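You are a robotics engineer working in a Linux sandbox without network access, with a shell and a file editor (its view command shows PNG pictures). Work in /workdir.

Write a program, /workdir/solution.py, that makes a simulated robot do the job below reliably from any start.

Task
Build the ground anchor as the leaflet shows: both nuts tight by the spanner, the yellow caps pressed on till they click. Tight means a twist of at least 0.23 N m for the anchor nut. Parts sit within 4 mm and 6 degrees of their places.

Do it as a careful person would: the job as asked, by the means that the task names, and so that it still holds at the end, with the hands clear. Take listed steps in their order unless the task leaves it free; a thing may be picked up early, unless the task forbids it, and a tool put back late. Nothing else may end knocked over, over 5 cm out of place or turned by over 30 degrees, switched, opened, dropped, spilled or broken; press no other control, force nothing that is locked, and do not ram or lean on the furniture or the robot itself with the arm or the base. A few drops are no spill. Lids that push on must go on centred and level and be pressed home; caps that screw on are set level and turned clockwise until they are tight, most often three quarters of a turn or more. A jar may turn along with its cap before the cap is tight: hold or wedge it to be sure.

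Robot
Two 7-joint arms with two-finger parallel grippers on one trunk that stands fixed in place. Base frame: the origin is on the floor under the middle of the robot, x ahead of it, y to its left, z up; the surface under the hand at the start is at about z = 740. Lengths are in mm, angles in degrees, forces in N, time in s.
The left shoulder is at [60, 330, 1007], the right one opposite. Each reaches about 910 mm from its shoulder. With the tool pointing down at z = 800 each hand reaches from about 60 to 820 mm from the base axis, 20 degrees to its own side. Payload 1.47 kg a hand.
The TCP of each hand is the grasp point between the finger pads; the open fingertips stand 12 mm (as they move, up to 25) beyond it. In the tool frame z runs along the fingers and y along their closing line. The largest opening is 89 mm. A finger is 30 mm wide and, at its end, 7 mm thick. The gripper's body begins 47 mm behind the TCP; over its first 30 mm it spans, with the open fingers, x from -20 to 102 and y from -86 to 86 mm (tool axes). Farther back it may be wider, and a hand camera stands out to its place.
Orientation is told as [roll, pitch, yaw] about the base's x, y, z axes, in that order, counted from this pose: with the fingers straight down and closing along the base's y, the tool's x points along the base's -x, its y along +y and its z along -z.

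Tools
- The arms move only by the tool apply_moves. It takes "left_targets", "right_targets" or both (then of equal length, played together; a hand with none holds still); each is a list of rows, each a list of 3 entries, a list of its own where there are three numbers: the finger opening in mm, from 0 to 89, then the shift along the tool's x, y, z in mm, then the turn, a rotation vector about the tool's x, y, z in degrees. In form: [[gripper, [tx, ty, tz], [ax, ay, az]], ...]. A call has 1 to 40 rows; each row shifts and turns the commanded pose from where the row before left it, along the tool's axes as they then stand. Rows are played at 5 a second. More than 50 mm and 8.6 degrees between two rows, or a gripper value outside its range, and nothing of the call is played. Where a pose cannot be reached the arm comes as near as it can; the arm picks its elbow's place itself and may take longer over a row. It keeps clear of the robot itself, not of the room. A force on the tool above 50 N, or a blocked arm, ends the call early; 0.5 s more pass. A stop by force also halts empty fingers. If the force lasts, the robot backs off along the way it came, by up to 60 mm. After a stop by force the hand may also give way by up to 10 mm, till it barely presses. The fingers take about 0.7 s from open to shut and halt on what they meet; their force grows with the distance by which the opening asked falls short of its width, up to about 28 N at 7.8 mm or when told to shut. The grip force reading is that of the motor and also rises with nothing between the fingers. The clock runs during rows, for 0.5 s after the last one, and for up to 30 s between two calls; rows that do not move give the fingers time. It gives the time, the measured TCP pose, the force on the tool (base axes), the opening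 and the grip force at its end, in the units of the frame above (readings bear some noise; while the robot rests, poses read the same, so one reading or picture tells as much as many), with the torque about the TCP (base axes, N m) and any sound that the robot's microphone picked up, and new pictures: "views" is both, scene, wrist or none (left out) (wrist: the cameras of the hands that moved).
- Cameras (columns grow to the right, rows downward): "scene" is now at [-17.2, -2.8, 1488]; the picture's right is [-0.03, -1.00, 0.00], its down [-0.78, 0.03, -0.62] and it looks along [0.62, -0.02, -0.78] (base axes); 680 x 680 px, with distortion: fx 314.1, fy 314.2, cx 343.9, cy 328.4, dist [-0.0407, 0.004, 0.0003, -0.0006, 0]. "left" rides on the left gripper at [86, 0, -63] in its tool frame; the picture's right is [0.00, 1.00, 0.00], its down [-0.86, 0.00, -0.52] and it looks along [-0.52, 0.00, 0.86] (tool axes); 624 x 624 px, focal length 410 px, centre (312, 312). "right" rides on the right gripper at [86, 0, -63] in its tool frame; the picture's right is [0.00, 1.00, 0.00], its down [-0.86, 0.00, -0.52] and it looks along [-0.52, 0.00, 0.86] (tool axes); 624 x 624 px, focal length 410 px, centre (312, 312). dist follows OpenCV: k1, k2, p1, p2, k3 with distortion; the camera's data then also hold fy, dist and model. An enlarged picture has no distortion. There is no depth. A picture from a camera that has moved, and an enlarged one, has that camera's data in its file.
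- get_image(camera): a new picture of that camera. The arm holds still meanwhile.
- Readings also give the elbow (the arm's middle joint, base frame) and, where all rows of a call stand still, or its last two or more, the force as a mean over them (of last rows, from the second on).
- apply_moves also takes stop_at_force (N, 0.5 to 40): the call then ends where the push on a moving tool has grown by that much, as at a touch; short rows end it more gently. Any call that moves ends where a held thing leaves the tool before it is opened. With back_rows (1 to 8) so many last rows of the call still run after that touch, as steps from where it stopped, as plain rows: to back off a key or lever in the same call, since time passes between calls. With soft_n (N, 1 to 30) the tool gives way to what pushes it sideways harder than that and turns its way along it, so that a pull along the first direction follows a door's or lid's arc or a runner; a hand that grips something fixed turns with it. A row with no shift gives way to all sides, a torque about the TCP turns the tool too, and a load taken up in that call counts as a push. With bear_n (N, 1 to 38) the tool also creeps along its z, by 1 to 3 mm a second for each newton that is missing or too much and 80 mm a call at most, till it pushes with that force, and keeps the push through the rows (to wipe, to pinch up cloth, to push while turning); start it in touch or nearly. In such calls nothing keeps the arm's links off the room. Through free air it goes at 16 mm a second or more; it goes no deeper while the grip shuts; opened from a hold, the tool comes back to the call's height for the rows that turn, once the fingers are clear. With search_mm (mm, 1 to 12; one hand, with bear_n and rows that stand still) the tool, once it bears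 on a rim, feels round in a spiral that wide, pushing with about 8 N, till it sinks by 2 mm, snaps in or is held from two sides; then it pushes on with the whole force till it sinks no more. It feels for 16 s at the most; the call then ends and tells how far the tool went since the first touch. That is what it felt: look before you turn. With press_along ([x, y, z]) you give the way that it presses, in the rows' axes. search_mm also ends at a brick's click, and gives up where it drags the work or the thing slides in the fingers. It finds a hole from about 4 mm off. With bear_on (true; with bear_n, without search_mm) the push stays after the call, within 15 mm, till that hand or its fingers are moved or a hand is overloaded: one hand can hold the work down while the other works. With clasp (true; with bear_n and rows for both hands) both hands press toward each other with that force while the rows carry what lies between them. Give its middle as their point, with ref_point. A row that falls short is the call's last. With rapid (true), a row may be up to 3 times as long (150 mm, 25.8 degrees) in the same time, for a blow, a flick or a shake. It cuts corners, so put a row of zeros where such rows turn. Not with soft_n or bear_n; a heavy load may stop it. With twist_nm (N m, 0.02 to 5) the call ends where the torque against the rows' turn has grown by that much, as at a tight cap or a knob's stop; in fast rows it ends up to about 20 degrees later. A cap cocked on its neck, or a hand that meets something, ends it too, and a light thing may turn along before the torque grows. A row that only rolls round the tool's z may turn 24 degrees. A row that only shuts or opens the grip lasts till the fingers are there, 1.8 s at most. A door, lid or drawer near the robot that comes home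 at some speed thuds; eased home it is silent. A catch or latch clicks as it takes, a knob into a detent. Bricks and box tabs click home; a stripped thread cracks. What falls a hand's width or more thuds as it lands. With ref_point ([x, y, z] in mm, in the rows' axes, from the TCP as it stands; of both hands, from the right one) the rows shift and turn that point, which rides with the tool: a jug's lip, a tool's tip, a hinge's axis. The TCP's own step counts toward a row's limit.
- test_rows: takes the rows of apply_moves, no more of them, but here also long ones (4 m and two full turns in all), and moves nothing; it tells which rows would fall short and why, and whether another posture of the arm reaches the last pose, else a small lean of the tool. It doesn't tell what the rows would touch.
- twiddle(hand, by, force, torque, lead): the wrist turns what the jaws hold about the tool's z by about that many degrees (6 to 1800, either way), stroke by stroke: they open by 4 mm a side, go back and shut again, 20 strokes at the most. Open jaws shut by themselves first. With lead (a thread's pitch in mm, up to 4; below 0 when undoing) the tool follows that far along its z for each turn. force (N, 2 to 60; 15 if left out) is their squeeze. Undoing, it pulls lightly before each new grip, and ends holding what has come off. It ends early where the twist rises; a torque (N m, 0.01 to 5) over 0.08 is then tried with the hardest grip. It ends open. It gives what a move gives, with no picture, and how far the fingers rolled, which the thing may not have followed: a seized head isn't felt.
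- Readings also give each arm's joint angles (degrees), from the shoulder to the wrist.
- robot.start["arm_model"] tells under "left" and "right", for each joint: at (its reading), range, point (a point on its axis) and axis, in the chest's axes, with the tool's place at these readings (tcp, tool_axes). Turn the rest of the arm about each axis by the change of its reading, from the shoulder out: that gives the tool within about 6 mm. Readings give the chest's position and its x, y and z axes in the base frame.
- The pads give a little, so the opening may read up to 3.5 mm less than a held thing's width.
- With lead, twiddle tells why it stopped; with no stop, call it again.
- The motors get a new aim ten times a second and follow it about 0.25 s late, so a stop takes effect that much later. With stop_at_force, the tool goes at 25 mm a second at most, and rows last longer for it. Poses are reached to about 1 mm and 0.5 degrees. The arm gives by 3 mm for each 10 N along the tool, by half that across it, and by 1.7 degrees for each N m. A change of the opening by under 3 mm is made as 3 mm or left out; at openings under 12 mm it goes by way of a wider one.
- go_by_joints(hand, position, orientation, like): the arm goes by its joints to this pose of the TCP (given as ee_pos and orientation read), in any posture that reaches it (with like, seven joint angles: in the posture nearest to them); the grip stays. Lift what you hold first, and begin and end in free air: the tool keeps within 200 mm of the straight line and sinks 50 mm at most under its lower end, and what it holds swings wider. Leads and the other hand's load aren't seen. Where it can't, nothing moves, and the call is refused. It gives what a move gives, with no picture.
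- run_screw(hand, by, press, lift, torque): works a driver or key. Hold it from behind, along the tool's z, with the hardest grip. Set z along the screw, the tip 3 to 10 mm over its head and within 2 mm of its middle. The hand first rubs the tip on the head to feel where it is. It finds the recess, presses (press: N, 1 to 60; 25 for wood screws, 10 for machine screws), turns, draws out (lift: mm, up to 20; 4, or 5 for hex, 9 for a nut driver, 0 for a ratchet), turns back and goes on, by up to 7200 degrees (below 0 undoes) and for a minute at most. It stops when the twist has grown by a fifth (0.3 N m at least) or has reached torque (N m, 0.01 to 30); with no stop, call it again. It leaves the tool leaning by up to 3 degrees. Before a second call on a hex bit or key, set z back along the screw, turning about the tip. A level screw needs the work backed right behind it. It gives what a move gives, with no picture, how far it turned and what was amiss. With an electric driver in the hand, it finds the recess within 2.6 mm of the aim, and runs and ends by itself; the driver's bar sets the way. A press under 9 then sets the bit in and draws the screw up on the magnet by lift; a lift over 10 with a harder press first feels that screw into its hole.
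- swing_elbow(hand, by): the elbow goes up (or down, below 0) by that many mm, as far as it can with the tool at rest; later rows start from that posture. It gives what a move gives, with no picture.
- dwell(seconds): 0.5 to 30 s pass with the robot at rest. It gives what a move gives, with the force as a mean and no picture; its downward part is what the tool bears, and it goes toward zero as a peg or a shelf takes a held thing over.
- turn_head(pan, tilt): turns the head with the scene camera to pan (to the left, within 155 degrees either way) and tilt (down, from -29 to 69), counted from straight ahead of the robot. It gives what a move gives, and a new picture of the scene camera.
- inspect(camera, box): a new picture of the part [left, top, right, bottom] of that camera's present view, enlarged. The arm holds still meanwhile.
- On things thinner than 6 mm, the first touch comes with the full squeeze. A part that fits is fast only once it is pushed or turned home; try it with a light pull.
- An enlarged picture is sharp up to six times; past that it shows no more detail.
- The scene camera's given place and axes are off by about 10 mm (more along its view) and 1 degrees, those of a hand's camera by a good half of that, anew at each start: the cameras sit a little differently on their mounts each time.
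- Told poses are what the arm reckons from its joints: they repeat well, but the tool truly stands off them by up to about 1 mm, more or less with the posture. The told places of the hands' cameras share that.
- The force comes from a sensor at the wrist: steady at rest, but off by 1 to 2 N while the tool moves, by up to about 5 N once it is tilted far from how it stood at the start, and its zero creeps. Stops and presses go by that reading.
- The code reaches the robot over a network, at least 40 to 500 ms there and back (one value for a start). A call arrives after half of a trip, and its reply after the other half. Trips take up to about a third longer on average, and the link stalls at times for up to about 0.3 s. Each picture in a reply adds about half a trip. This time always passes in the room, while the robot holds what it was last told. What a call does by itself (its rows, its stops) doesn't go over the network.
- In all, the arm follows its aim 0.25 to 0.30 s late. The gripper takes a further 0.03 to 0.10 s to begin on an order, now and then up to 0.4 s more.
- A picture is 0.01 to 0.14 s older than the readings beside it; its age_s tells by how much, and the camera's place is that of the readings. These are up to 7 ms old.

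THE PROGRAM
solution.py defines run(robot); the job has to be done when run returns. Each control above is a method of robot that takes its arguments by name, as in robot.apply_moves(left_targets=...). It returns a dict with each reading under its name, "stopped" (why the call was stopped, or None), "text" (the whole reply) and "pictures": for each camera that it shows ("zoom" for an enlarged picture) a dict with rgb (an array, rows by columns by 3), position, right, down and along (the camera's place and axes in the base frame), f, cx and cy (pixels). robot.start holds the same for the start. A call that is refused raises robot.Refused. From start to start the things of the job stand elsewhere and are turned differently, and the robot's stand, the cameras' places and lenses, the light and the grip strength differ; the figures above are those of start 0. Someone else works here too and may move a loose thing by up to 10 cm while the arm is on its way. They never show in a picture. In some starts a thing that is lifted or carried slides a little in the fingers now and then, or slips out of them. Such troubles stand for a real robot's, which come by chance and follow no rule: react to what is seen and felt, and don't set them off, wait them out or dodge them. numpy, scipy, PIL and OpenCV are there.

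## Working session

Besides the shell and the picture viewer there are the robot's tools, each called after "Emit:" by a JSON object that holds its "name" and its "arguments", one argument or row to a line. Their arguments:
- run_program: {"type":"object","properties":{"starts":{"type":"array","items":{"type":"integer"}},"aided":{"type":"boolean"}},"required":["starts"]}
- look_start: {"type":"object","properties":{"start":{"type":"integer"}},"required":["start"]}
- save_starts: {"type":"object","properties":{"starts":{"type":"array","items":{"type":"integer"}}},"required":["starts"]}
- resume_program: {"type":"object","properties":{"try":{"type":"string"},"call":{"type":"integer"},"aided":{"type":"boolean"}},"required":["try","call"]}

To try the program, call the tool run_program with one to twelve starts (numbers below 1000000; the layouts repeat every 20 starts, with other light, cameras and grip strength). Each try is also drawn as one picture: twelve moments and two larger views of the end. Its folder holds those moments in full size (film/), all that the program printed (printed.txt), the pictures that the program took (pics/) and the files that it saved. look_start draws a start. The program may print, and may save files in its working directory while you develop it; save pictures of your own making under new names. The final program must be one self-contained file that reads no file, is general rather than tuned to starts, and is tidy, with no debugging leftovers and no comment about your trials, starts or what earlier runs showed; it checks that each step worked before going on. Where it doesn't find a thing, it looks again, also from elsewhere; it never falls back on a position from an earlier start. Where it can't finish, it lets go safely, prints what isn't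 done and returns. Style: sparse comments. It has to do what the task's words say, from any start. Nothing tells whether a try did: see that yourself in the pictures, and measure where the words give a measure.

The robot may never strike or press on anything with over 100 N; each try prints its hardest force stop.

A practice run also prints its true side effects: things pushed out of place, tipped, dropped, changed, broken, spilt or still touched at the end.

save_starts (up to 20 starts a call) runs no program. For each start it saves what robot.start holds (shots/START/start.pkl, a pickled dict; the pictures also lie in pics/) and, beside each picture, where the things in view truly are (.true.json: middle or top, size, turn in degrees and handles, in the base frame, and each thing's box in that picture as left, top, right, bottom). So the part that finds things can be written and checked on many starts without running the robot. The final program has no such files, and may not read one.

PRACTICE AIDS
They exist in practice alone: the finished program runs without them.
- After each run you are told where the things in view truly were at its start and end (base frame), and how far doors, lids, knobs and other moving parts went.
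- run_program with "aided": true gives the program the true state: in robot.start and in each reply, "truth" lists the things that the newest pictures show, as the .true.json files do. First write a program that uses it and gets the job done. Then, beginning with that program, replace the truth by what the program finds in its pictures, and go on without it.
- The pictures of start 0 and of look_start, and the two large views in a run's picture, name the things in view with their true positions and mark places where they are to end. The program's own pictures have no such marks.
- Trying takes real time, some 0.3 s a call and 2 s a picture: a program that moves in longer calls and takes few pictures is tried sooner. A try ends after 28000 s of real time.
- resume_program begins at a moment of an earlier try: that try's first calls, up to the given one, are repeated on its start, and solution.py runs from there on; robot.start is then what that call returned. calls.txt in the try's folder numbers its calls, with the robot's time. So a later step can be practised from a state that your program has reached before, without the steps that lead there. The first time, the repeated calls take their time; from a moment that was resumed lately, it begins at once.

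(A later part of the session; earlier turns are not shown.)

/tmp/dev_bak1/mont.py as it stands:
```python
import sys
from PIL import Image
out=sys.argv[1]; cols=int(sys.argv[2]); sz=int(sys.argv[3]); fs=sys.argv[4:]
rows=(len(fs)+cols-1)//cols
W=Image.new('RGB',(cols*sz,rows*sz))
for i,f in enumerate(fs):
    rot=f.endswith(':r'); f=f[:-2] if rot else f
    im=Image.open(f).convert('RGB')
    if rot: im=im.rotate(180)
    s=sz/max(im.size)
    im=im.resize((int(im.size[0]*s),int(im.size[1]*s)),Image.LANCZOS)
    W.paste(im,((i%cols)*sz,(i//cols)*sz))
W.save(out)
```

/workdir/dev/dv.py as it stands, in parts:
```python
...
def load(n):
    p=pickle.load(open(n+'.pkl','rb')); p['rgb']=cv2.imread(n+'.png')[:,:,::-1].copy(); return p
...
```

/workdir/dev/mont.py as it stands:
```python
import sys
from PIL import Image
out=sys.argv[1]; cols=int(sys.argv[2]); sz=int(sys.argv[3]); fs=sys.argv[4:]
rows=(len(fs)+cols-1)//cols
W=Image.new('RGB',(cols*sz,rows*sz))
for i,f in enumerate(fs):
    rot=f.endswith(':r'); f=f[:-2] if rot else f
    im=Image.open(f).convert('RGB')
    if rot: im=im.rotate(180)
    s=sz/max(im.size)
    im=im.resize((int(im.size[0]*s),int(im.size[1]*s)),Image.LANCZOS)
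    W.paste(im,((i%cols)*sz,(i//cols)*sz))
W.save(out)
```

```bash
cd /workdir; cat dev/p4_job.py
```

```text
# ---------------------------------------------------------------- parts

class Grip:
    """A way to hold a part: the tool's pose in the part's frame and the width between the pads."""

    def __init__(self, point, yaw, tips, width, play=5.0, cost=0.0):
        self.hold = Pose([point[0], point[1], tips + tip_reach(width)], hand_axes(yaw))
        self.width, self.opening, self.cost = width, min(width + 2 * play, OPEN), cost


class Part:
    """height: of its frame over a flat surface; rest: the same over the board as it lies ready."""

    def __init__(self, shape, height, rest, side, grips, leeway=(8.0, 4.0, 1.0), close_shape=None):
        self.shape, self.height, self.rest, self.side = shape, height, rest, side
        self.grips, self.leeway, self.name = grips, leeway, shape.name
        self.close_shape = close_shape or shape
        self.round = shape.period != 360

    def blocks(self, place):
        points, tube = place(self.shape.edges[:, :3]), self.shape.tube
        groups = points[:, None] if tube else [points]
        return [((g[:, 0].min() - tube, g[:, 0].max() + tube, g[:, 1].min() - tube, g[:, 1].max() + tube),
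                 place.p[2] + tube) for g in groups]


def bow_grips():
    for point in arc((-22, 0), 42, 46, 115, 245, n=13):
        yaw = np.degrees(np.arctan2(point[4], point[3]))
        for flip in (0, 180):
            yield Grip(point, yaw + flip, -4.0, 13.5, play=7.0, cost=abs(point[1]) / 400)


def round_grips(step, tips, width):
    return [Grip((0, 0), yaw, tips, width) for yaw in range(0, 360, step)]


RING = Part(RING_SHAPE, 6.0, 10.0, 1, list(bow_grips()), leeway=(8.0, 5.0, 8.0))
CLAMP = Part(CLAMP_SHAPE, 14.0, 14.0, 1,
             [Grip((-9.5, 0), yaw, -7.0, 47.0, play=4.0) for yaw in (90, 270)]
             + [Grip((-9.5, 0), yaw, -6.0, 76.0, play=4.0, cost=0.05) for yaw in (0, 180)])
WASHER = Part(WASHER_SHAPE, 3.0, 11.0, -1, round_grips(15, -6.0, 26.0))
NUT = Part(NUT_SHAPE, 8.0, 14.0, -1, round_grips(60, -6.5, 17.0))
CAP = Part(CAP_SHAPE, 16.2, 16.2, -1, round_grips(15, -10.0, 26.0))
SPANNER = Part(SPANNER_SHAPE, 7.0, 17.0, 0, [Grip((SHANK_HOLD, SHANK_Y), 180, -8.5, 13.5)], close_shape=HEAD_SHAPE)


def locate(view, shape, guess, reach, leeway, yaw_range=6):
    """The shape's pose near the guess, or None."""
    for _, level in match(view, shape, guess.p, reach, (guess.yaw - yaw_range, guess.yaw + yaw_range), 2):
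        start = Pose(level.p, turn(lean_and_yaw(guess.R)[0]) @ (level.R if shape.period else spin(guess.yaw)))
        pose, support = refine([view], shape, start, leeway, Pose(guess.p, start.R))
        if support > 0.5 and shape.coloured(view, pose):
            return pose
    return None


# ---------------------------------------------------------------- the workplace

class Bench:
    """Getting about, finding the anchor, and finding, taking and putting down the parts."""

    def __init__(self, robot):
        self.robot = robot
        self.left, self.right = Arm(robot, "left"), Arm(robot, "right")
        self.rough = None
        self.blocks, self.fitted = list(BLOCKS), []

    def ground(self, points, margin=0.0):
        """The height of what stands fast under the points, all in the anchor's frame."""
        heights = np.full(np.shape(points)[:-1], TABLE)
        for limits, top in self.blocks:
            heights = np.maximum(heights, np.where(inside(points, limits, margin), top, TABLE))
        return heights

    def go(self, arm, goal, grip=None):
        cruise = (arm.anchor or self.rough).p[2] + STUD_TOP + 55
        if not arm.travel(goal, cruise, grip):
            raise Trouble("a move was cut short")

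    def park(self, arm):
        height = self.rough.p[2] + 230 if self.rough else arm.aim.p[2]
        y = (self.rough.p[1] if self.rough else 0.0) * 0.5 + arm.sign * 400
        arm.travel(Pose([330.0, y, height], hand_axes(arm.sign * 120)), height - 80)

    def use(self, arm):
        other = self.right if arm is self.left else self.left
        if self.rough is None:
            self.find_anchor()
        if abs(other.aim.p[1] - self.rough.p[1]) < 330:
            self.park(other)
        if arm.anchor is None:
            self.calibrate(arm)

    # ---- the anchor

    def find_anchor(self):
        picture = self.robot.start["pictures"]["scene"]
        for head in ((0, 55), (25, 50), (-25, 50), None):
            view = View(picture, told_camera(picture))
            slab = find_slab(view, [450.0, 0.0, TABLE_Z - TABLE + SLAB], (400, 550))
            if slab:
                self.rough = slab.raised(-SLAB)
                return
            if head:
                self.park(self.left)
                self.park(self.right)
                picture = self.robot.turn_head(pan=head[0], tilt=head[1])["pictures"]["scene"]
        raise Trouble("the slab was not found")

    def survey(self, arm):
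        """A wide view of the slab from the hand, and the anchor's rough pose in it."""
        near = arm.anchor or self.rough
        for about, pitch in ((90, 20), (135, 12), (60, 12)):
            self.go(arm, arm.view_pose(near.p, 330, arm.sign * about, pitch))
            view = arm.look()
            slab = find_slab(view, near.raised(SLAB).p, (220, 240), 2.0)
            if slab:
                return view, slab.raised(-SLAB)
        raise Trouble("the hand's camera does not show the slab")

    @staticmethod
    def sight_rivets(view, anchor, reach, yaw_range):
        """The poses of the rivet heads that can be made out, by their numbers."""
        found = match(view, RIVET_SET, anchor.p, reach, (anchor.yaw - yaw_range, anchor.yaw + yaw_range))
        sighted = {}
        for k, point in enumerate(found[0][1](RIVETS) if found else ()):
            for score, start in match(view, RIVET, point, 3.5):
                pose, support = refine([view], RIVET, start, (3.0, 0.01, 0.01))
                if score > 0.25 and support > 0.5:
                    sighted[k] = pose.p
        return sighted

    def calibrate(self, arm):
        """Finds the camera's true place on the hand and the anchor's pose from several views of the rivets."""
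        view, first = self.survey(arm)
        grey = np.median(view.colours(first(box(-68, 70, -80, 80, SLAB, n=20)[:, :3])), axis=0)
        arm.gains = arm.gains * grey.mean() / grey
        sigma = np.array([6, 6, 6, 0.7, 0.7, 0.7, 20, 20, 8, 8])

        def unpack(x):
            return CAMERA_MOUNT @ Pose(x[:3], turn(x[3:6])), Pose(first.p + x[6:9], spin(x[9]) @ first.R)

        def misses(x):
            mount, anchor = unpack(x)
            return np.concatenate([(view.pixels(anchor(RIVETS[k]), view.tool @ mount) - u) / view.scale(anchor.p)
                                   for view, k, u in sightings])

        x, sightings, anchor = np.zeros(10), [], first
        views = [(280, 90, 20, 0, (0, 0)), (280, 90, 20, 0, (0, 110)), (280, 90, 20, 0, (0, -110)),
                 (175, 90, 0, 0, (0, 0)), (210, 30, 0, 0, (0, 0)), (210, 60, 0, 20, (0, 0)), (210, 120, 0, -20, (0, 0)),
                 (190, 180, 0, 0, (0, 0)), (200, 235, 0, 0, (0, 0)), (260, 135, 0, 0, (0, 0)),
                 (190, 150, 24, 0, (0, 0)), (230, 60, 10, 0, (-50, 0)), (230, 110, -10, 0, (0, 0))]
        for count, (distance, about, pitch, roll, aside) in enumerate(views, 1):
            self.go(arm, arm.view_pose(anchor([*aside, 0]), distance, arm.sign * about, pitch, roll), OPEN)
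            view = arm.look(anchor.p, 80)
            sighted = self.sight_rivets(view, anchor, 14 if sightings else 22, 2 if sightings else 8)
            if len(sighted) >= 3:
                sightings += [(view, k, view.pixels(point)) for k, point in sighted.items()]
                x = least_squares(lambda x: np.r_[misses(x) / 0.6, x / sigma], x, loss="soft_l1").x
                arm.mount, anchor = unpack(x)
            if count >= 9 and len(sightings) >= 26 and np.median(np.abs(misses(x))) < 0.4:
                arm.anchor = anchor
                return
        raise Trouble("the rivets could not be made out")

    def find_again(self, arm):
        """Finds the anchor anew by its rivets, in case it has been moved."""
        rough = self.survey(arm)[1]
        for about in (90, 150, 210):
            stand = arm.view_pose(rough.p, 230, arm.sign * about)
            self.go(arm, stand.shifted(-50 * stand.R[:, 0]))
            sighted = self.sight_rivets(arm.look(rough.p, 80), rough, 14, 8)
            if len(sighted) >= 3:
                seen, model = np.array(list(sighted.values())), RIVETS[list(sighted)]
                R = spin(Pose(R=Rotation.align_vectors(seen - seen.mean(0), model - model.mean(0))[0].as_matrix()).yaw)
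                arm.anchor = Pose(seen.mean(0) - R @ model.mean(0), R)
                return
        raise Trouble("the rivets could not be made out")

    def see(self, arm, part, place, leeway, reach=5, yaw_range=8):
        """Looks for the part at its place on the anchor, from other sides if need be; gives its pose or None."""
        guess = arm.anchor @ place
        middle = guess(part.shape.edges[:, :3].mean(0))
        for about in (180, 110, 40) if part.round else (90, 150, 210):
            self.go(arm, arm.view_pose(middle, 140 + 1.5 * part.shape.radius, arm.sign * about), max(arm.grip, 60))
            view = arm.look(middle, part.shape.radius + reach + 3)
            pose = locate(view, part.shape, guess, reach, leeway, 30 if part.round else yaw_range)
            if pose:
                return pose
        return None

    # ---- finding and taking parts

    def candidates(self, arm, part):
        """Looks over the workplace, the likelier spots first, and yields the poses of what may be the part."""
        side = part.side or -1
        board, table = [BOARD + part.rest], [TABLE + part.height]
        spots = [(0, 205 * side, board), (-100, 0, board)][::1 if part.side else -1]
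        spots += [(0, 0, [PLATE + part.height, CLAMP_TOP + part.height, board[0]]), (-20, -205 * side, board),
                  (-110, 205 * side, table), (60, 205 * side, table), (-20, 400 * side, table)]
        for x, y, levels in spots:
            centre = arm.anchor([x, y, BOARD])
            self.go(arm, arm.view_pose(centre, 340, arm.anchor.yaw + arm.sign * 90, 22), OPEN)
            view = arm.look(centre, 135)
            for level in levels:
                for score, start in match(view, part.shape, arm.anchor([x, y, level]), 150, count=5):
                    if score > 0.25 and part.shape.coloured(view, start):
                        pose, support = refine([view], part.shape, start, (5.0, *part.leeway[1:]))
                        if support > 0.4 and self.lies_free(part, arm.anchor.inv() @ pose):
                            yield view, pose

    def lies_free(self, part, local):
        under = self.ground(local(part.shape.edges[:, :3])).max()
        built_in = any(other is part and norm((place.p - local.p)[:2]) < 12 for other, place in self.fitted)
        return not built_in and -30 < local.p[2] - part.height - under < 30

    def crowding(self, arm, view, part, pose, grip):
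        """How much stands in the fingers' way for this grip; infinite where the hand must not go."""
        tool, half, tip = pose @ grip.hold, grip.opening / 2, tip_reach(grip.width)
        hull = [(x, s * (half + y), tip - z) for x in np.linspace(-15, 15, 7) for s in (-1, 1)
                for y, z in ((-3, 0), (2, 0), (7, 0), (14, 10), (14, 35), (18, 40), (40, 60))]
        hull += [(x, y, -47) for x in (-20, 40, 103) for y in (-30, 0, 30)]
        q = arm.anchor.inv()(tool(hull))
        q[:, 2] += max(0.0, (arm.anchor.inv() @ pose).p[2] - part.height - q[:, 2].min())
        if (self.ground(q, 1.0) > q[:, 2] + 2.5).any() or q[:, 0].max() > BOARD_BOX[1] + 45:
            return np.inf
        soles = tool([(x, s * y, tip) for x in np.linspace(-18, 18, 13) for s in (-1, 1)
                      for y in np.linspace(grip.width / 2 + 2, half + 11, 7)])
        rgb = view.colours(soles)
        other = blueness(rgb) < 0.08
        if part is RING:
            other &= redness(rgb) < 0.05
        return float(other.mean()) + max(0.0, q[:, 0].max() - BOARD_BOX[1]) / 400

    def choose_grip(self, arm, view, part, pose, place):
        best = np.inf, None
        for grip in part.grips:
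            roll = max(abs(arm.roll(at @ grip.hold)) for at in ([pose, arm.anchor @ place] if place else [pose]))
            if roll < 160:
                cost = grip.cost + (roll / 200) ** 4 / 4 + self.crowding(arm, view, part, pose, grip)
                best = min(best, (cost, grip), key=lambda option: option[0])
        return best[1]

    def take(self, arm, part, place=None):
        """Picks the part up, with a grip that also suits the place where it is to go."""
        if arm.part is part:
            return
        failed = []
        for _ in range(5):
            for view, pose in self.candidates(arm, part):
                if sum(norm(pose.p - point) < 10 for point in failed) >= 2:
                    continue
                grip = self.choose_grip(arm, view, part, pose, place)
                if grip:
                    if self.grasp(arm, part, pose, grip, view):
                        return
                    failed.append(pose.p)
                    break
            else:
                break
        raise Trouble(f"no {part.name} could be picked up")

    def grasp(self, arm, part, pose, grip, overview):
        shape = part.close_shape
        self.go(arm, (pose @ grip.hold).raised(26), grip.opening)
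        view = arm.look(pose(shape.edges[:, :3].mean(0)), shape.radius + 9)
        near = locate(view, shape, pose, 8, part.leeway)
        if near is None:
            return False
        if part in (RING, SPANNER) and norm(near.p - pose.p) < 5:
            near = refine([view, overview], part.shape, near, part.leeway)[0]
        goal = near @ grip.hold
        arm.move(goal.raised(14))
        arm.feel(goal, 4, step=3)
        floor = near.p[2] - part.height + tip_reach(grip.width)
        if arm.pose.p[2] < max(goal.p[2], floor) + 1.8:
            arm.set_grip(grip.width - 10)
            if -4.5 < arm.width - grip.width < 3:
                arm.part, arm.held, arm.origin = part, arm.pose.inv() @ near, near
                arm.rise(14)
                return True
            arm.set_grip(grip.opening)
        arm.rise(30)
        return False

    def in_hand(self, arm, view=None):
        """Looks how the part now sits in the fingers; tells how far it has slid."""
        part, shape = arm.part, arm.part.close_shape
        view = view or arm.look((arm.pose @ arm.held)(shape.edges[:, :3].mean(0)), shape.radius + 8)
        leeway = {RING: (3.0, 4.0, 8.0), SPANNER: (3.0, 1.0, 0.7)}.get(part, (2.0, 1.0, 3.0))
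        pose = locate(view, shape, view.tool @ arm.held, 8, leeway)
        if pose is None:
            raise Trouble(f"the {part.name} is not seen in the fingers")
        before, arm.held = arm.held, view.tool.inv() @ pose
        return norm(arm.held.p - before.p)

    @staticmethod
    def let_go(arm):
        arm.set_grip(arm.width + 8)
        arm.part = None
        arm.rise(30)

    def put_back(self, arm):
        """Sets what the hand holds down where it was taken from."""
        self.go(arm, arm.origin.raised(16) @ arm.held.inv())
        try:
            self.in_hand(arm)
        except Trouble:
            pass
        goal = arm.origin @ arm.held.inv()
        arm.move(goal.raised(10))
        arm.feel(goal.raised(-3), 2.5)
        self.let_go(arm)

    def free_hand(self, arm):
        """After a mishap: lifts the hand clear and puts back what it still holds."""
        arm.aim = arm.pose
        if arm.part and arm.reading("grasp_force") < 8:
            arm.part = None
        arm.rise(30)
        if arm.part:
            self.put_back(arm)
```

```bash
cd /workdir; cat dev/p5_steps.py
```

```text
# ---------------------------------------------------------------- the job

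class Job(Bench):
    def __init__(self, robot):
        super().__init__(robot)
        left, right = self.left, self.right
        self.steps = [("the ring laid in its groove", left, self.lay_ring), ("the clamp put on", left, self.lay_clamp)]
        for text, arm, action in (("washer put on", right, self.lay_washer), ("nut run down", right, self.run_nut),
                                  ("nut tightened", left, self.tighten), ("cap pressed on", right, self.press_cap)):
            self.steps += [(f"the {side} {text}", arm, partial(action, stud=stud))
                           for side, stud in zip(("left", "right"), STUDS)]
        self.steps.insert(8, ("the spanner put back", left, self.return_spanner))

    def build(self):
        """Works through the steps. Each looks at its own result; after a miss it first looks what is there."""
        while self.steps:
            name, arm, action = self.steps[0]
            for attempt in range(6):
                try:
                    self.use(arm)
                    if attempt:
                        self.find_again(arm)
                    action(arm, again=attempt > 0)
                    break
                except Trouble as trouble:
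                    print(f"{name}: {trouble}")
                    self.clear(arm)
            else:
                return
            self.steps.pop(0)

    def clear(self, arm):
        for _ in range(3):
            try:
                return self.free_hand(arm)
            except Trouble as trouble:
                print(f"freeing the {arm.side} hand: {trouble}")

    # ---- bringing parts to the anchor

    def sight(self, arm, shape, place, view):
        """Corrects the anchor's pose by a mark on it; tells whether the mark was where it belongs."""
        guess = arm.anchor @ place
        pose = locate(view, shape, guess, 4, (2.0, 0.7, 0.05), 3 if shape is STUD_PAIR else 30)
        if pose:
            R = spin(pose.yaw) if shape is STUD_PAIR else arm.anchor.R
            arm.anchor = Pose(pose.p - R @ place.p, R)
        return pose

    def bring(self, arm, place, hover):
        """Carries the held part to just over its place, by the studs or the nut as they are seen from there."""
        def goal(height):
            return (arm.anchor @ place).raised(height) @ arm.held.inv()

        shape, mark = STUD_PAIR, Pose([STUDS[0][0], 0, STUD_TOP])
        if arm.part is CAP:
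            shape, mark = NUT_SHAPE, Pose([*place.p[:2], NUT_TOP])
        if arm.part is RING:
            self.go(arm, goal(hover + 8))
        else:
            for extra in (0, 20, 10):
                stand = goal(hover + 12)
                front = arm.held(arm.part.shape.edges[:, :3])[:, 0].max()
                rear = (stand.inv() @ arm.anchor @ mark)(shape.edges[:, :3])[:, 0].min()
                self.go(arm, stand.shifted((rear - max(front, 15) + 5 - extra) * unit(stand.R[:, 0] * [1, 1, 0])))
                if self.sight(arm, shape, mark, arm.look(arm.anchor(mark.p), shape.radius + 6)):
                    break
                if extra == 20:
                    self.find_again(arm)
        self.in_hand(arm)
        for _ in range(3):
            if Pose(R=goal(hover).R @ DOWN).tilt > 14:
                raise Trouble(f"the {arm.part.name} sits askew in the fingers")
            arm.move(goal(hover + 6), goal(hover))
            if self.in_hand(arm) < 0.4:
                break
        return goal(0)

    def set_on(self, arm, part, place, hover, on, stop=-1.5, yaw=180):
        """Fetches a part and lowers it till it bears, less than on above its place; it stays in the fingers."""
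        self.take(arm, part, None if part.round else place)
        if part.round:
            place = Pose(place.p, spin(yaw + (Pose(R=DOWN) @ arm.held).yaw))
        for _ in range(2):
            goal = self.bring(arm, place, hover)
            arm.feel(goal.raised(stop), 5)
            if arm.pose.p[2] - goal.p[2] > on and part is not RING:
                arm.bear(8, search_mm=3)
            if arm.pose.p[2] - goal.p[2] < on:
                return
            arm.rise(hover)
        raise Trouble(f"the {part.name} did not go on")

    def built(self, part, place):
        self.fitted.append((part, place))
        self.blocks += part.blocks(place)

    def sits(self, arm, part, place, shift, angle):
        pose = self.see(arm, part, place, (3.0, 3.0, 4.0))
        if pose is None:
            return False
        off = (arm.anchor @ place).inv() @ pose
        return norm(off.p) < shift and (off.tilt if part.round else norm(vector_of(off.R))) < angle

    def lay(self, arm, again, part, place, shift, **how):
        if not (again and self.sits(arm, part, place, shift, 4)):
            self.set_on(arm, part, place, **how)
            self.let_go(arm)
            if not self.sits(arm, part, place, shift, 4):
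                raise Trouble(f"the {part.name} does not sit in its place")
        self.built(part, place)

    def lay_ring(self, arm, again):
        self.lay(arm, again, RING, Pose([GROOVE_X, 0, PLATE + 6]), 2.8, hover=38, on=4)

    def lay_clamp(self, arm, again):
        self.lay(arm, again, CLAMP, Pose([STUDS[0][0], 0, CLAMP_TOP]), 2.2, hover=32, on=4)

    def lay_washer(self, arm, again, stud):
        self.lay(arm, again, WASHER, Pose(stud + WASHER_TOP * UP), 2.2, hover=18, on=10, stop=4)

    # ---- nuts

    def run_nut(self, arm, again, stud):
        place = Pose(stud + NUT_TOP * UP)
        nut = again and self.see(arm, NUT, place.raised(4), (2.0, 6.0, 3.0))
        if nut and norm((nut.p - arm.anchor(stud))[:2]) < 3:
            self.go(arm, self.nut_grip(arm, nut).raised(16), 27)
            arm.feel(self.nut_grip(arm, nut), 4)
        else:
            self.set_on(arm, NUT, place, hover=15, on=10.2, stop=7)
            arm.bear(5)
            arm.part = None
        above = 9.5
        for _ in range(7):
            stopped = arm.twiddle(720, lead=PITCH, torque=FINGER_TWIST)
            guess = Pose(arm.anchor(place.raised(max(above - 3, 0)).p), spin(hand_yaw(arm.pose)))
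            nut = locate(arm.look(guess.p, 20), NUT_SHAPE, guess, 6, (2.0, 4.0, 1.0), 30)
            if nut is None:
                arm.rise(30)
                nut = self.see(arm, NUT, place.raised(max(above - 3, 0)), (2.0, 4.0, 1.0))
                if nut is None:
                    raise Trouble("the nut is not on its stud")
                self.go(arm, self.nut_grip(arm, nut).raised(16), 27)
            above = nut.p[2] - arm.anchor(place.p)[2]
            if stopped and above < 1.3:
                arm.rise(30)
                return self.built(NUT, place)
            arm.move(arm.aim.raised(2), rest=0)
            arm.feel(self.nut_grip(arm, nut), 4)
        raise Trouble("the nut did not run down")

    @staticmethod
    def nut_grip(arm, nut):
        yaw = hand_yaw(arm.aim) - np.clip(arm.roll(arm.aim), -30, 30)
        return Pose(nut.p + (tip_reach(17) - 6) * UP, hand_axes(yaw + wrap(nut.yaw - yaw, 60)))

    def tighten(self, arm, again, stud):
        """Slides the spanner onto the nut and pulls it round clockwise, taking a new bite where the swing ends."""
        self.take(arm, SPANNER)
        middle, end = (25, -50) if stud[1] > 0 else (40, -38)
        for _ in range(4):
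            nut, rest = self.engage(arm, Pose(stud + NUT_TOP * UP), middle)

            def twist():
                force, torque = arm.reading("force") - rest[0], arm.reading("ft_torque") - rest[1]
                return torque[2] + np.cross(arm.pose.p - nut.p, force)[2] / 1000

            def swing(angle):
                along = (arm.pose @ arm.held).R[:, 0]
                relief = np.clip(0.1 * (arm.reading("force") - rest[0]) @ along, -1, 1) * along
                return arm.move(arm.aim.turned(angle * UP, nut.p).shifted(relief), rest=2)

            most = 0.0
            while most < TIGHT_TWIST and (arm.anchor.inv() @ arm.pose @ arm.held).yaw > end and swing(-2.5):
                most = max(most, twist())
            for _ in range(6):
                swing(0.8)
                if twist() < 0.08:
                    break
            swing(1.0)
            engaged = self.on_nut(arm, nut)
            self.disengage(arm, twist)
            if most >= TIGHT_TWIST and engaged:
                return
        raise Trouble("the nut did not come tight")

    def engage(self, arm, place, middle):
        """Slides the jaw over the nut's flats; gives the nut's pose and the sensor's readings in free air."""
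        def goal(back, lift=0.0):
            yaw = arm.anchor.yaw + middle
            yaw += wrap(nut.yaw - JAW_ANGLE - yaw, 60) if nut else 0
            point = arm.anchor(place.p) - back * spin(yaw + JAW_ANGLE)[:, 0]
            return Pose(point + (0.4 + lift) * UP, spin(yaw)) @ arm.held.inv()

        def look():
            view = arm.look((arm.anchor(place.p) + arm.pose(arm.held.p)) / 2, 36)
            self.in_hand(arm, view)
            return self.sight(arm, NUT_SHAPE, place, view)

        for _ in range(4):
            nut = None
            self.go(arm, goal(26, 16))
            nut = look()
            if nut is None:
                self.find_again(arm)
                middle += 7
                continue
            middle = (arm.anchor.inv() @ goal(26) @ arm.held).yaw
            self.go(arm, goal(26, 16))
            if arm.feel(goal(26), 3, step=3):
                nut = look() or nut
                arm.move(goal(22), rest=3)
                rest = arm.reading("force"), arm.reading("ft_torque")
                arm.feel(goal(4.5), 10)
                if norm((arm.pose(arm.held.p) - nut.p)[:2]) < 6.5:
                    return nut, rest
                arm.feel(goal(24), 15, step=3)
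            arm.rise(16)
        raise Trouble("the spanner did not go onto the nut")

    @staticmethod
    def on_nut(arm, nut):
        """Whether the nut is seen between the jaws."""
        view = arm.look(nut.p, 26)
        head = locate(view, HEAD_SHAPE, view.tool @ arm.held, 5, (3.0, 1.0, 0.7))
        return norm(((head or view.tool @ arm.held).p - nut.p)[:2]) < 8

    @staticmethod
    def disengage(arm, twist):
        head = arm.pose @ arm.held
        out = -spin(head.yaw + JAW_ANGLE)[:, 0]
        for _ in range(6):
            left = 16 - (arm.pose(arm.held.p) - head.p) @ out
            if left < 1 or arm.feel(arm.aim.shifted(left * out), 10, step=2):
                break
            arm.move(arm.aim.turned((0.7 if twist() > -0.04 else -0.7) * UP, arm.pose(arm.held.p)), rest=2)
        arm.rise(16)

    def return_spanner(self, arm, again):
        if again:
            self.take(arm, SPANNER)
        origin = arm.origin
        self.put_back(arm)
        view = arm.look(origin.p, 30)
        if locate(view, HEAD_SHAPE, origin, 8, (5.0, 4.0, 2.0)) is None:
            raise Trouble("the spanner does not lie where it was")

    # ---- caps

    def press_cap(self, arm, again, stud):
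        place = Pose(stud + CAP_TOP * UP)
        if not again:
            arm.clicks = 0
        cap = again and self.see(arm, CAP, place, (2.0, 2.0, 4.0))
        if not cap:
            self.set_on(arm, CAP, place, hover=15, on=4, yaw=-90)
            arm.bear(8)
            self.let_go(arm)
        top = Pose(arm.anchor(place.p) + (1 + tip_reach(0)) * UP, hand_axes(arm.anchor.yaw - 90))
        if not arm.clicks:
            self.go(arm, top.raised(12), 0)
            arm.set_grip(0)
            arm.feel(top.raised(-3), 4)
            rest = arm.reading("force")
            for _ in range(14):
                force = arm.reading("force") - rest
                if arm.clicks or force[2] > 41:
                    break
                push = np.r_[np.clip(0.15 * force[:2], -0.8, 0.8), -1.5]
                arm.play([arm.aim.shifted(push)] * 3)
            arm.rise(30)
        if not self.sits(arm, CAP, place, 2.5, 5):
            raise Trouble("the cap does not sit on its nut")
        if not arm.clicks:
            raise Trouble("the cap did not click")
        self.built(CAP, place)


def run(robot):
    job = Job(robot)
    try:
        job.build()
    finally:
        for arm in (job.left, job.right):
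            if arm.part:
                job.clear(arm)
            job.park(arm)
    for name, _, _ in job.steps:
        print(f"not done: {name}")
```

```bash
cd /workdir; ls runs/015_start10 | head -30; grep -n -A45 "STEP 3.0" runs/015_start10/printed.txt | cut -c1-200; grep -E "^STEP|^the |^not|END" runs/015_start10/printed.txt
```

```text
calls.txt
film
film.png
o011.jpg
o012.jpg
o013.jpg
o014.jpg
o015.jpg
o016.jpg
o017.jpg
o018.jpg
o019.jpg
o020.jpg
o021.jpg
o032.jpg
o033.jpg
o034.jpg
o035.jpg
o036.jpg
o037.jpg
o038.jpg
o039.jpg
o040.jpg
o041.jpg
o042.jpg
o043.jpg
o044.jpg
o045.jpg
o046.jpg
o049.jpg
77:STEP 3.0 the right washer put on call 98 t 189.9 real 160 cpu 10
78-  #99 t195.1 r apply p[405.2 -183.6 992.8] o[-0.1 22.0 -90.0] F[0.1 0.4 -0.2] T[-0.05 0.03 -0.02] w88.8/0.0
79-    v39 washer [479.23 -213.40 764.74 | -0.2 -0.1 y-0.0] sup 1.00 col True
80-  #101 t199.5 r apply p[479.2 -213.2 809.7] o[0.2 -0.1 -90.2] F[-0.1 0.1 0.1] T[-0.03 0.0 -0.02] w35.6/0.0
81-    v40 washer [479.71 -213.95 762.53 | -0.1 -0.1 y-0.0] sup 0.96 col True tool [0.66 0.33 -47.18 | -0.2 0.0 y90.1]
82-  #103 t201.3 r apply p[479.7 -213.8 795.4] o[0.2 -0.1 -90.2] F[0.2 0.2 -0.2] T[-0.04 0.04 -0.01] w35.6/0.1
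83-  #104 t203.2 r apply p[480.0 -213.7 782.0] o[0.2 -0.1 -90.1] F[0.1 0.2 -0.2] T[-0.04 0.02 0.0] w35.6/0.0
84-  #105 t205.0 r apply p[480.0 -213.9 782.0] o[0.2 -0.1 -90.2] F[0.0 0.2 -0.1] T[-0.05 0.02 -0.01] w26.0/25.9
85-  #106 t206.3 r apply p[479.6 -213.4 795.4] o[0.2 -0.1 -90.1] F[0.1 0.6 -0.5] T[-0.09 0.03 0.0] w26.0/26.8
86-  #107 t210.5 r apply p[429.2 -2.0 863.8] o[0.2 -0.1 -179.7] F[-0.1 0.5 -0.2] T[-0.09 0.01 -0.01] w26.0/25.8
87-    v41 studs [444.93 20.56 826.11 | 0.0 -0.0 y0.0] sup 0.53 col True tool [-15.98 -22.59 -37.56 | -0.2 0.1 y179.6]
88-  SIGHT studs [0.46 0.20 -0.09 | 0.0 0.0 y-0.0]
89-    v42 washer [427.36 -1.86 842.86 | -0.1 -0.0 y-89.4] sup 0.71 col True tool [1.80 -0.24 -20.95 | -0.1 0.1 y90.2]
90-  SLID 2.31 [1.80 -0.24 -20.95 | -0.1 0.1 y90.2]
91-  #110 t213.0 r apply p[446.9 -2.3 853.4] o[0.2 0.0 180.0] F[0.0 0.2 -0.4] T[-0.03 0.02 0.0] w26.0/26.1
92-    v43 washer [444.89 -2.13 832.26 | -0.2 0.0 y-89.8] sup 0.68 col True tool [2.00 -0.25 -21.14 | -0.1 -0.0 y90.2]
93-  GOAL [446.93 -1.67 836.26 | -0.1 -0.0 y-180.0]
94-  #112 t215.7 r apply p[446.9 -2.1 849.1] o[0.2 0.0 180.0] F[0.0 0.1 0.3] T[-0.06 0.0 0.0] w26.0/26.2 stopped in row 6 (right hand): touch
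95-  #113 t225.8 r apply p[446.9 -2.0 844.6] o[-0.6 0.2 -179.8] F[-0.1 1.0 -0.1] T[-0.08 0.04 -0.01] w26.0/26.3 the right tool went since the first touch: [-0.4, -0.4, -4.6] stopped in row 3 (right ha
96-  #114 t227.6 r apply p[447.0 -2.0 844.6] o[-0.6 0.2 -179.8] F[0.0 0.1 -0.1] T[-0.03 0.01 -0.01] w33.5/0.1
97-  #115 t229.2 r apply p[446.8 -2.0 874.8] o[-0.7 0.3 -179.8] F[0.0 0.4 -0.2] T[-0.07 0.01 0.0] w33.5/0.1
98-  #116 t230.5 r apply p[439.6 2.3 885.6] o[0.2 0.2 -179.9] F[0.1 0.4 -0.3] T[-0.08 0.03 -0.01] w59.6/0.0
99-    v44 washer [443.55 -1.79 816.89 | -0.9 3.3 y0.0] sup 0.40 col True tool [-3.72 3.82 -68.74 | 0.7 -3.5 y179.8]
100-    v44 washer [449.57 -4.93 814.03 | 0.3 0.9 y0.0] sup 0.17 col True tool [-9.72 6.97 -71.63 | -0.5 -1.1 y179.8]
101-  #118 t234.5 r apply p[439.5 -4.4 885.3] o[-0.2 -0.2 -109.9] F[0.1 0.3 -0.1] T[-0.06 0.02 -0.01] w59.6/0.3
102-    v45 washer [446.79 -5.72 816.17 | 0.4 0.9 y0.0] sup 0.18 col True tool [-1.59 7.55 -69.09 | -0.8 0.4 y109.9]
103-    v45 washer [444.39 -1.02 813.30 | -1.0 2.4 y0.0] sup 0.13 col True tool [-5.21 3.70 -71.97 | -1.7 -1.5 y109.9]
104-  #120 t238.4 r apply p[446.1 -7.5 885.4] o[-0.1 0.1 -39.9] F[0.1 0.3 -0.4] T[-0.07 0.03 0.01] w59.6/0.0
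105-    v46 washer [443.97 -0.66 815.47 | -1.1 -1.5 y0.0] sup 0.23 col True tool [-5.89 4.02 -69.93 | 0.2 -2.0 y39.9]
106-    v46 washer [448.20 -4.53 818.65 | -0.2 1.4 y0.0] sup 0.18 col True tool [-0.17 3.76 -66.75 | -0.9 0.8 y39.9]
107-  SEE washer None
108-the right washer put on: the washer does not sit in its place
109-  #122 t240.7 r apply p[446.1 -7.6 915.4] o[-0.1 0.1 -39.9] F[0.0 0.3 -0.1] T[-0.05 0.01 0.0] w59.6/0.1
110-STEP 3.1 the right washer put on call 122 t 240.7 real 216 cpu 11
111-  #123 t243.7 r apply p[406.4 27.8 1025.0] o[0.2 19.9 -89.8] F[0.1 0.0 -0.6] T[0.03 0.04 0.0] w59.6/0.1
112-  #125 t246.6 r apply p[404.6 5.2 923.6] o[-0.1 0.1 -90.1] F[0.2 0.0 -0.3] T[-0.02 0.04 -0.01] w59.6/0.0
113-  #127 t251.1 r apply p[440.1 2.2 886.0] o[0.0 -0.2 -179.9] F[0.2 0.2 -0.2] T[-0.05 0.06 0.0] w59.6/0.0
114-    v49 washer [443.96 -1.63 817.46 | -0.1 3.6 y0.2] sup 0.41 col True tool [-4.11 3.77 -68.53 | 0.0 -3.4 y179.9]
115-    v49 washer [449.72 -4.83 814.23 | -0.3 1.3 y0.2] sup 0.19 col True tool [-9.88 6.99 -71.74 | 0.2 -1.1 y179.9]
116-  #129 t255.1 r apply p[438.9 -4.9 885.9] o[0.0 0.0 -110.1] F[0.0 0.3 -0.6] T[-0.05 0.01 0.0] w59.6/0.1
117-    v50 washer [446.66 -5.67 816.13 | -0.4 0.8 y0.2] sup 0.22 col True tool [-1.93 7.47 -69.78 | -0.7 -0.6 y110.2]
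118-    v50 washer [443.88 -1.41 812.95 | -0.4 1.2 y0.2] sup 0.14 col True tool [-4.98 3.39 -72.95 | -1.1 -0.8 y110.2]
119-  #131 t259.1 r apply p[445.6 -8.3 885.8] o[0.2 0.2 -40.1] F[0.0 0.4 -0.1] T[-0.08 0.01 0.0] w59.6/0.0
120-    v51 washer [448.97 -5.36 817.14 | 2.0 -0.8 y0.2] sup 0.21 col True tool [0.85 4.19 -68.67 | 1.8 0.5 y40.2]
121-    v51 washer [444.08 -0.83 815.32 | -1.0 -1.3 y0.2] sup 0.22 col True tool [-5.80 4.51 -70.51 | -0.1 -1.8 y40.2]
122-  SEE washer None
STEP 0.0 the ring laid in its groove call 21 t 39.6 real 35 cpu 3
STEP 1.0 the clamp put on call 38 t 75.3 real 63 cpu 4
STEP 2.0 the left washer put on call 77 t 153.6 real 122 cpu 9
STEP 3.0 the right washer put on call 98 t 189.9 real 160 cpu 10
the right washer put on: the washer does not sit in its place
STEP 3.1 the right washer put on call 122 t 240.7 real 216 cpu 11
the right washer put on: no washer could be picked up
STEP 3.2 the right washer put on call 157 t 314.1 real 260 cpu 15
the right washer put on: no washer could be picked up
STEP 3.3 the right washer put on call 192 t 387.1 real 301 cpu 19
the right washer put on: no washer could be picked up
STEP 3.4 the right washer put on call 233 t 474.2 real 354 cpu 25
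the right washer put on: no washer could be picked up
STEP 3.5 the right washer put on call 274 t 561.5 real 408 cpu 30
the right washer put on: no washer could be picked up
not done: the right washer put on
not done: the left nut run down
not done: the right nut run down
not done: the left nut tightened
not done: the right nut tightened
not done: the spanner put back
not done: the left cap pressed on
not done: the right cap pressed on
END left ['the right washer put on', 'the left nut run down', 'the right nut run down', 'the left nut tightened', 'the right nut tightened', 'the spanner put back', 'the left cap pressed on', 'the right cap pressed on'] real 448 cpu 33
```

```bash
cd /workdir; R=runs/015_start10; python3 dev/mont.py /tmp/m.png 3 500 $R/o041.jpg $R/o042.jpg $R/o043.jpg $R/v044.png $R/v045.png $R/v046.png; sed -n 95p $R/printed.txt; sed -n 55,76p $R/printed.txt | cut -c1-330
```

```text
  #113 t225.8 r apply p[446.9 -2.0 844.6] o[-0.6 0.2 -179.8] F[-0.1 1.0 -0.1] T[-0.08 0.04 -0.01] w26.0/26.3 the right tool went since the first touch: [-0.4, -0.4, -4.6] stopped in row 3 (right hand): it sank and bears again, or is held from two sides; the commanded pose is now the measured one
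  #82 t165.6 r apply p[479.6 -143.5 795.1] o[-0.1 0.0 -104.9] F[0.3 0.0 -0.3] T[-0.02 0.06 0.0] w36.4/0.0
  #83 t167.4 r apply p[480.4 -143.0 781.4] o[-0.1 0.0 -104.9] F[0.1 0.1 0.0] T[-0.03 0.03 0.0] w36.4/0.1
  #84 t169.3 r apply p[480.4 -142.9 781.5] o[0.1 -0.4 -104.9] F[0.2 0.4 0.0] T[-0.07 0.04 -0.01] w25.2/27.5
  #85 t170.5 r apply p[479.3 -143.2 795.0] o[0.0 -0.4 -104.9] F[0.5 0.4 -0.4] T[-0.09 0.09 0.0] w25.2/27.3
  #86 t174.4 r apply p[430.3 41.2 863.9] o[0.1 0.0 -179.9] F[0.1 0.4 0.1] T[-0.09 0.02 -0.01] w24.8/26.9
    v34 studs [444.47 20.36 826.21 | -0.0 -0.0 y0.0] sup 0.55 col True tool [-14.09 20.85 -37.72 | -0.1 0.0 y179.8]
  SIGHT studs [-0.03 0.05 0.30 | 0.0 0.0 y-0.1]
    v35 washer [428.19 41.45 843.84 | 0.2 -0.5 y-74.9] sup 0.62 col True tool [2.10 -0.29 -20.06 | -0.3 0.5 y104.9]
  SLID 1.75 [2.10 -0.29 -20.06 | -0.3 0.5 y104.9]
  #89 t177.0 r apply p[446.9 42.3 853.1] o[0.0 -0.5 -179.8] F[0.3 0.5 0.0] T[-0.08 0.06 -0.01] w24.8/26.7
    v36 washer [443.99 42.52 832.45 | -0.0 0.4 y-74.8] sup 0.62 col True tool [2.72 -0.27 -20.67 | -0.1 0.1 y104.9]
  SLID 0.87 [2.72 -0.27 -20.67 | -0.1 0.1 y104.9]
  #91 t178.9 r apply p[447.2 42.9 854.3] o[0.1 0.0 -179.9] F[0.1 0.2 -0.2] T[-0.04 0.02 -0.01] w24.8/27.2
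    v37 washer [444.34 43.13 833.49 | -0.0 -0.0 y-74.9] sup 0.65 col True tool [2.87 -0.28 -20.81 | -0.1 0.0 y104.9]
  GOAL [447.33 42.12 836.01 | -0.1 0.0 y-180.0]
  #93 t181.8 r apply p[447.1 42.8 847.3] o[0.1 0.0 -179.9] F[-0.1 0.2 0.1] T[-0.07 0.03 0.0] w24.0/25.5 stopped in row 8 (right hand): touch
  #94 t185.1 r apply p[446.1 42.4 836.9] o[0.2 -0.2 179.7] F[-0.2 0.2 0.5] T[-0.06 0.01 -0.01] w24.0/25.3 the right tool went since the first touch: [-0.9, -0.3, -10.2] stopped in row 3 (right hand): it sank and bears again, or is held from two sides; the commanded pose is now the measured one
  #95 t186.9 r apply p[446.3 42.5 836.9] o[0.2 -0.2 179.7] F[0.0 0.1 -0.4] T[-0.03 0.02 -0.01] w32.0/0.0
  #96 t188.6 r apply p[446.1 42.7 867.0] o[0.2 -0.2 179.7] F[0.1 0.5 0.0] T[-0.08 0.02 0.0] w32.0/0.0
  #97 t189.9 r apply p[440.8 46.0 885.8] o[0.1 -0.1 -179.8] F[0.3 0.2 -0.4] T[-0.03 0.06 -0.01] w60.0/0.1
    v38 washer [445.35 41.90 815.66 | -0.2 -0.2 y0.0] sup 0.83 col True tool [-4.67 3.98 -70.14 | 0.1 0.3 y179.8]
  SEE washer [0.90 -0.46 0.46 | -0.2 -0.2 y-0.0]
```

View /tmp/m.png

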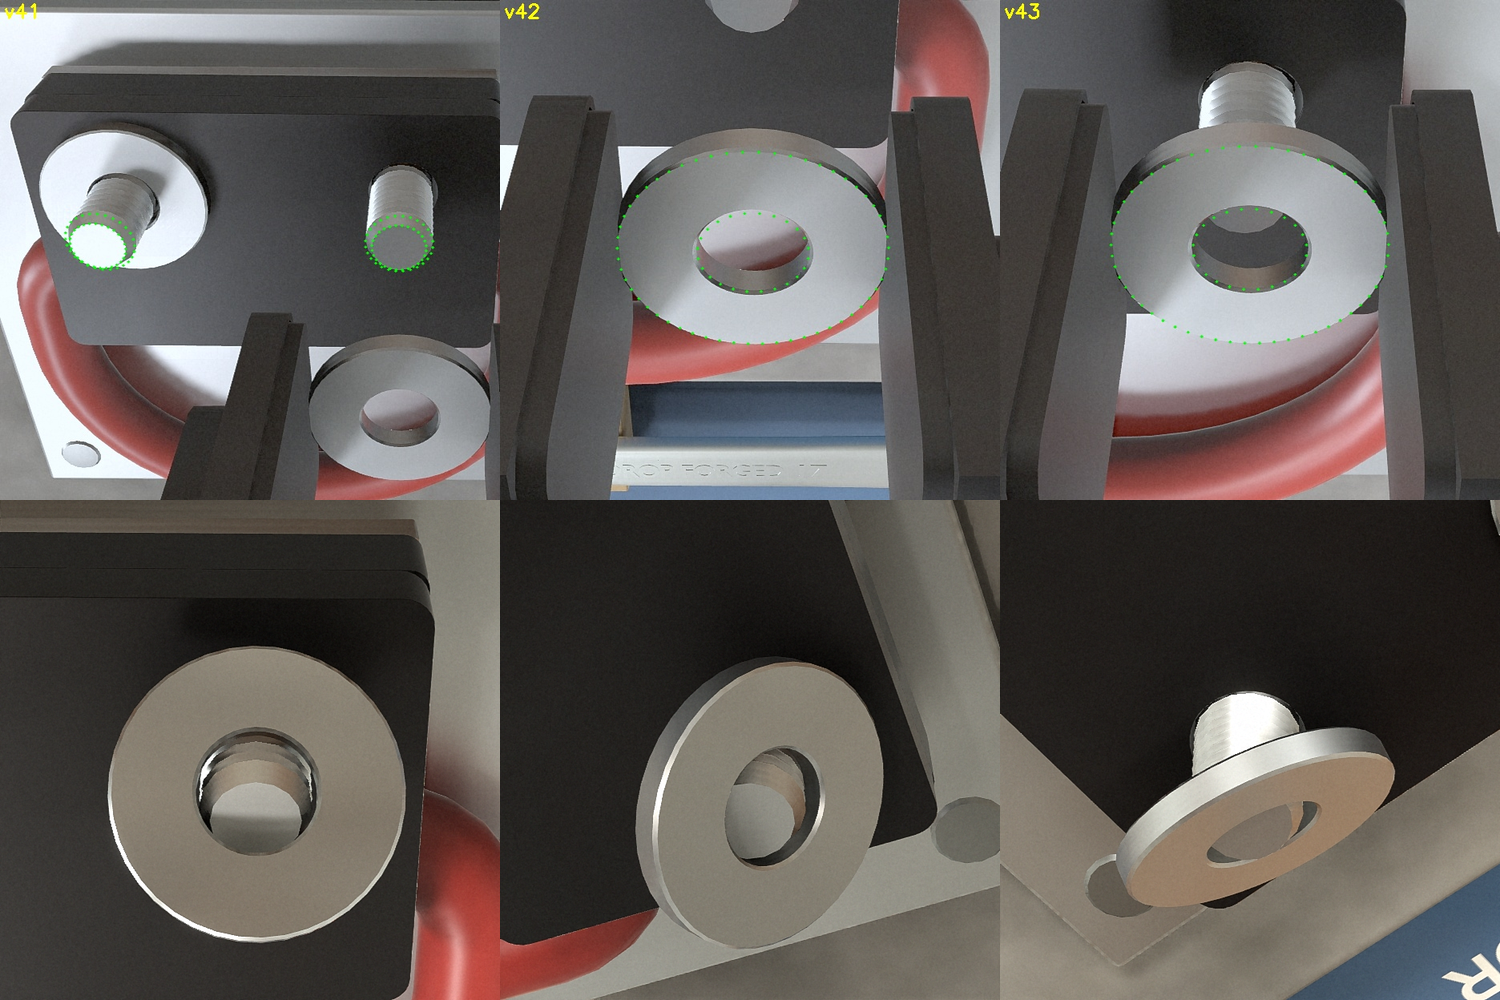

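```bash
cd /workdir; ls shots/3 shots/3/pics 2>/dev/null | head -20; python3 -c "
import json,glob
f=glob.glob('shots/3/**/*scene*.true.json',recursive=True)[0]
d=json.load(open(f)); print(json.dumps(d)[:1500])"; grep -E "STEP|SIGHT|SLID|SEE|since the first|heard|^the " runs/015_start3/printed.txt | sed -E 's/ o\[.*(the right tool|the left tool)/ /' | cut -c1-150
```

```text
shots/3:
pics
start.pkl

shots/3/pics:
000_left.json
000_left.png
000_left.true.json
000_right.json
000_right.png
000_right.true.json
000_scene.json
000_scene.png
000_scene.true.json
{"time_s": 0.0, "things": [{"name": "anchor ring", "centre": [462.0, 196.0, 763.0], "size": [111.0, 81.0, 17.0], "yaw": 131.0, "tilt": 7, "foot_top_z": [747.0, 779.0], "box": [248, 359, 289, 395]}, {"name": "ring clamp", "centre": [325.0, 150.0, 758.0], "size": [76.0, 47.0, 14.0], "yaw": -16.0, "tilt": 0, "foot_top_z": [751.0, 765.0], "box": [263, 408, 294, 444]}, {"name": "thick washer", "centre": [480.0, -195.0, 760.0], "size": [26.0, 26.0, 3.0], "yaw": -90.0, "tilt": 0, "foot_top_z": [759.0, 762.0], "box": [414, 364, 425, 373]}, {"name": "thick washer", "centre": [480.0, -265.0, 760.0], "size": [26.0, 26.0, 3.0], "yaw": -90.0, "tilt": 0, "foot_top_z": [759.0, 762.0], "box": [442, 364, 452, 373]}, {"name": "anchor nut", "centre": [410.0, -195.0, 761.0], "size": [17.0, 20.0, 8.0], "yaw": -90.0, "tilt": 0, "foot_top_z": [757.0, 765.0], "box": [420, 388, 428, 396]}, {"name": "nut cap", "centre": [369.0, -199.0, 759.0], "size": [26.0, 26.0, 17.0], "yaw": -105.0, "tilt": 0, "foot_top_z": [751.0, 768.0], "box": [422, 402, 434, 415]}, {"name": "anchor nut", "centre": [410.0, -265.0, 761.0], "size": [17.0, 20.0, 8.0], "yaw": -90.0, "tilt": 0, "foot_top_z": [757.0, 765.0], "box": [448, 388, 457, 396]}, {"name": "nut cap", "centre":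 [340.0, -265.0, 759.0], "size": [26.0, 26.0, 17.0], "yaw": -90.0, "tilt": 0, "foot_top_z": [751.0, 768.0], "box": [451, 413, 465, 426]}, {"name": "anchor slab", "centre": [412.0, -30.0, 789.0], "size": [190.0, 155.0, 75.0], "yaw": -90.0, "tilt": 0, "foot_
STEP 0.0 the ring laid in its groove call 20 t 30.5 real 29 cpu 3
  SLID 2.51 [-14.65 54.30 -22.29 | -0.7 -1.2 y148.5]
  SEE ring [1.19 0.83 0.91 | 1.1 -1.4 y0.1]
STEP 1.0 the clamp put on call 37 t 67.1 real 59 cpu 4
  SIGHT studs [0.18 -0.09 -0.23 | 0.0 0.0 y-0.0]
  SEE clamp [0.32 -0.14 0.13 | 0.4 0.1 y0.1]
STEP 2.0 the left washer put on call 76 t 139.1 real 116 cpu 10
  SIGHT studs [-0.05 -0.32 -0.08 | 0.0 0.0 y0.1]
  SLID 0.67 [0.18 0.15 -19.57 | -0.4 -0.5 y105.0]
  SLID 0.61 [0.60 0.14 -20.01 | -0.3 -0.8 y105.0]
  SEE washer [1.06 0.13 1.22 | 0.6 -0.4 y-0.0]
STEP 3.0 the right washer put on call 96 t 168.0 real 143 cpu 11
  SIGHT studs [-0.00 0.22 0.21 | 0.0 0.0 y-0.1]
  SEE washer [0.96 -0.33 0.91 | 0.5 -0.3 y-0.0]
STEP 4.0 the left nut run down call 114 t 195.0 real 169 cpu 11
  SIGHT studs None
  SIGHT studs [-0.02 -0.15 -0.08 | 0.0 0.0 y0.0]
STEP 5.0 the right nut run down call 142 t 369.7 real 415 cpu 13
  SIGHT studs [0.23 0.11 -0.04 | 0.0 0.0 y-0.0]
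STEP 6.0 the left nut tightened call 169 t 104.0 real 630 cpu 14
  SIGHT nut [-0.28 0.03 0.54 | 0.0 0.0 y0.0]
  SIGHT nut [-0.24 0.11 -0.15 | 0.0 0.0 y0.0]
STEP 7.0 the right nut tightened call 199 t 594.9 real 690 cpu 21
  SLID 0.88 [-69.66 1.67 -17.98 | 0.6 -0.0 y-179.6]
  SIGHT nut [0.32 0.12 0.15 | 0.0 0.0 y0.0]
  SIGHT nut [-0.10 0.04 -0.21 | 0.0 0.0 y0.0]
STEP 8.0 the spanner put back call 221 t 625.0 real 734 cpu 22
STEP 9.0 the left cap pressed on call 229 t 544.0 real 745 cpu 22
  SIGHT nut [0.27 0.56 0.09 | 0.0 0.0 y-0.0]
  SLID 0.84 [0.71 0.10 -15.72 | 0.2 -0.3 y150.0]
  #259 t685.2 r apply p[445.2 -7.0 856.9] o[0.7 0.7 -90.0] F[-3.5 -2.0 22.5] T[-0.18 0.08 0.0] w0.0/22.2 heard: snap
  SEE cap [1.47 -0.41 0.92 | 0.1 0.0 y-0.0]
STEP 10.0 the right cap pressed on call 262 t 690.3 real 796 cpu 23
  SIGHT nut [-0.14 -0.17 0.10 | 0.0 0.0 y-0.0]
  #290 t734.5 r apply p[445.5 -50.4 856.8] o[0.3 0.3 -90.3] F[-3.8 -1.8 18.8] T[-0.15 0.15 0.0] w0.0/22.2 heard: snap
  SEE cap [1.78 -0.23 0.97 | 0.1 -0.0 y-0.0]
```

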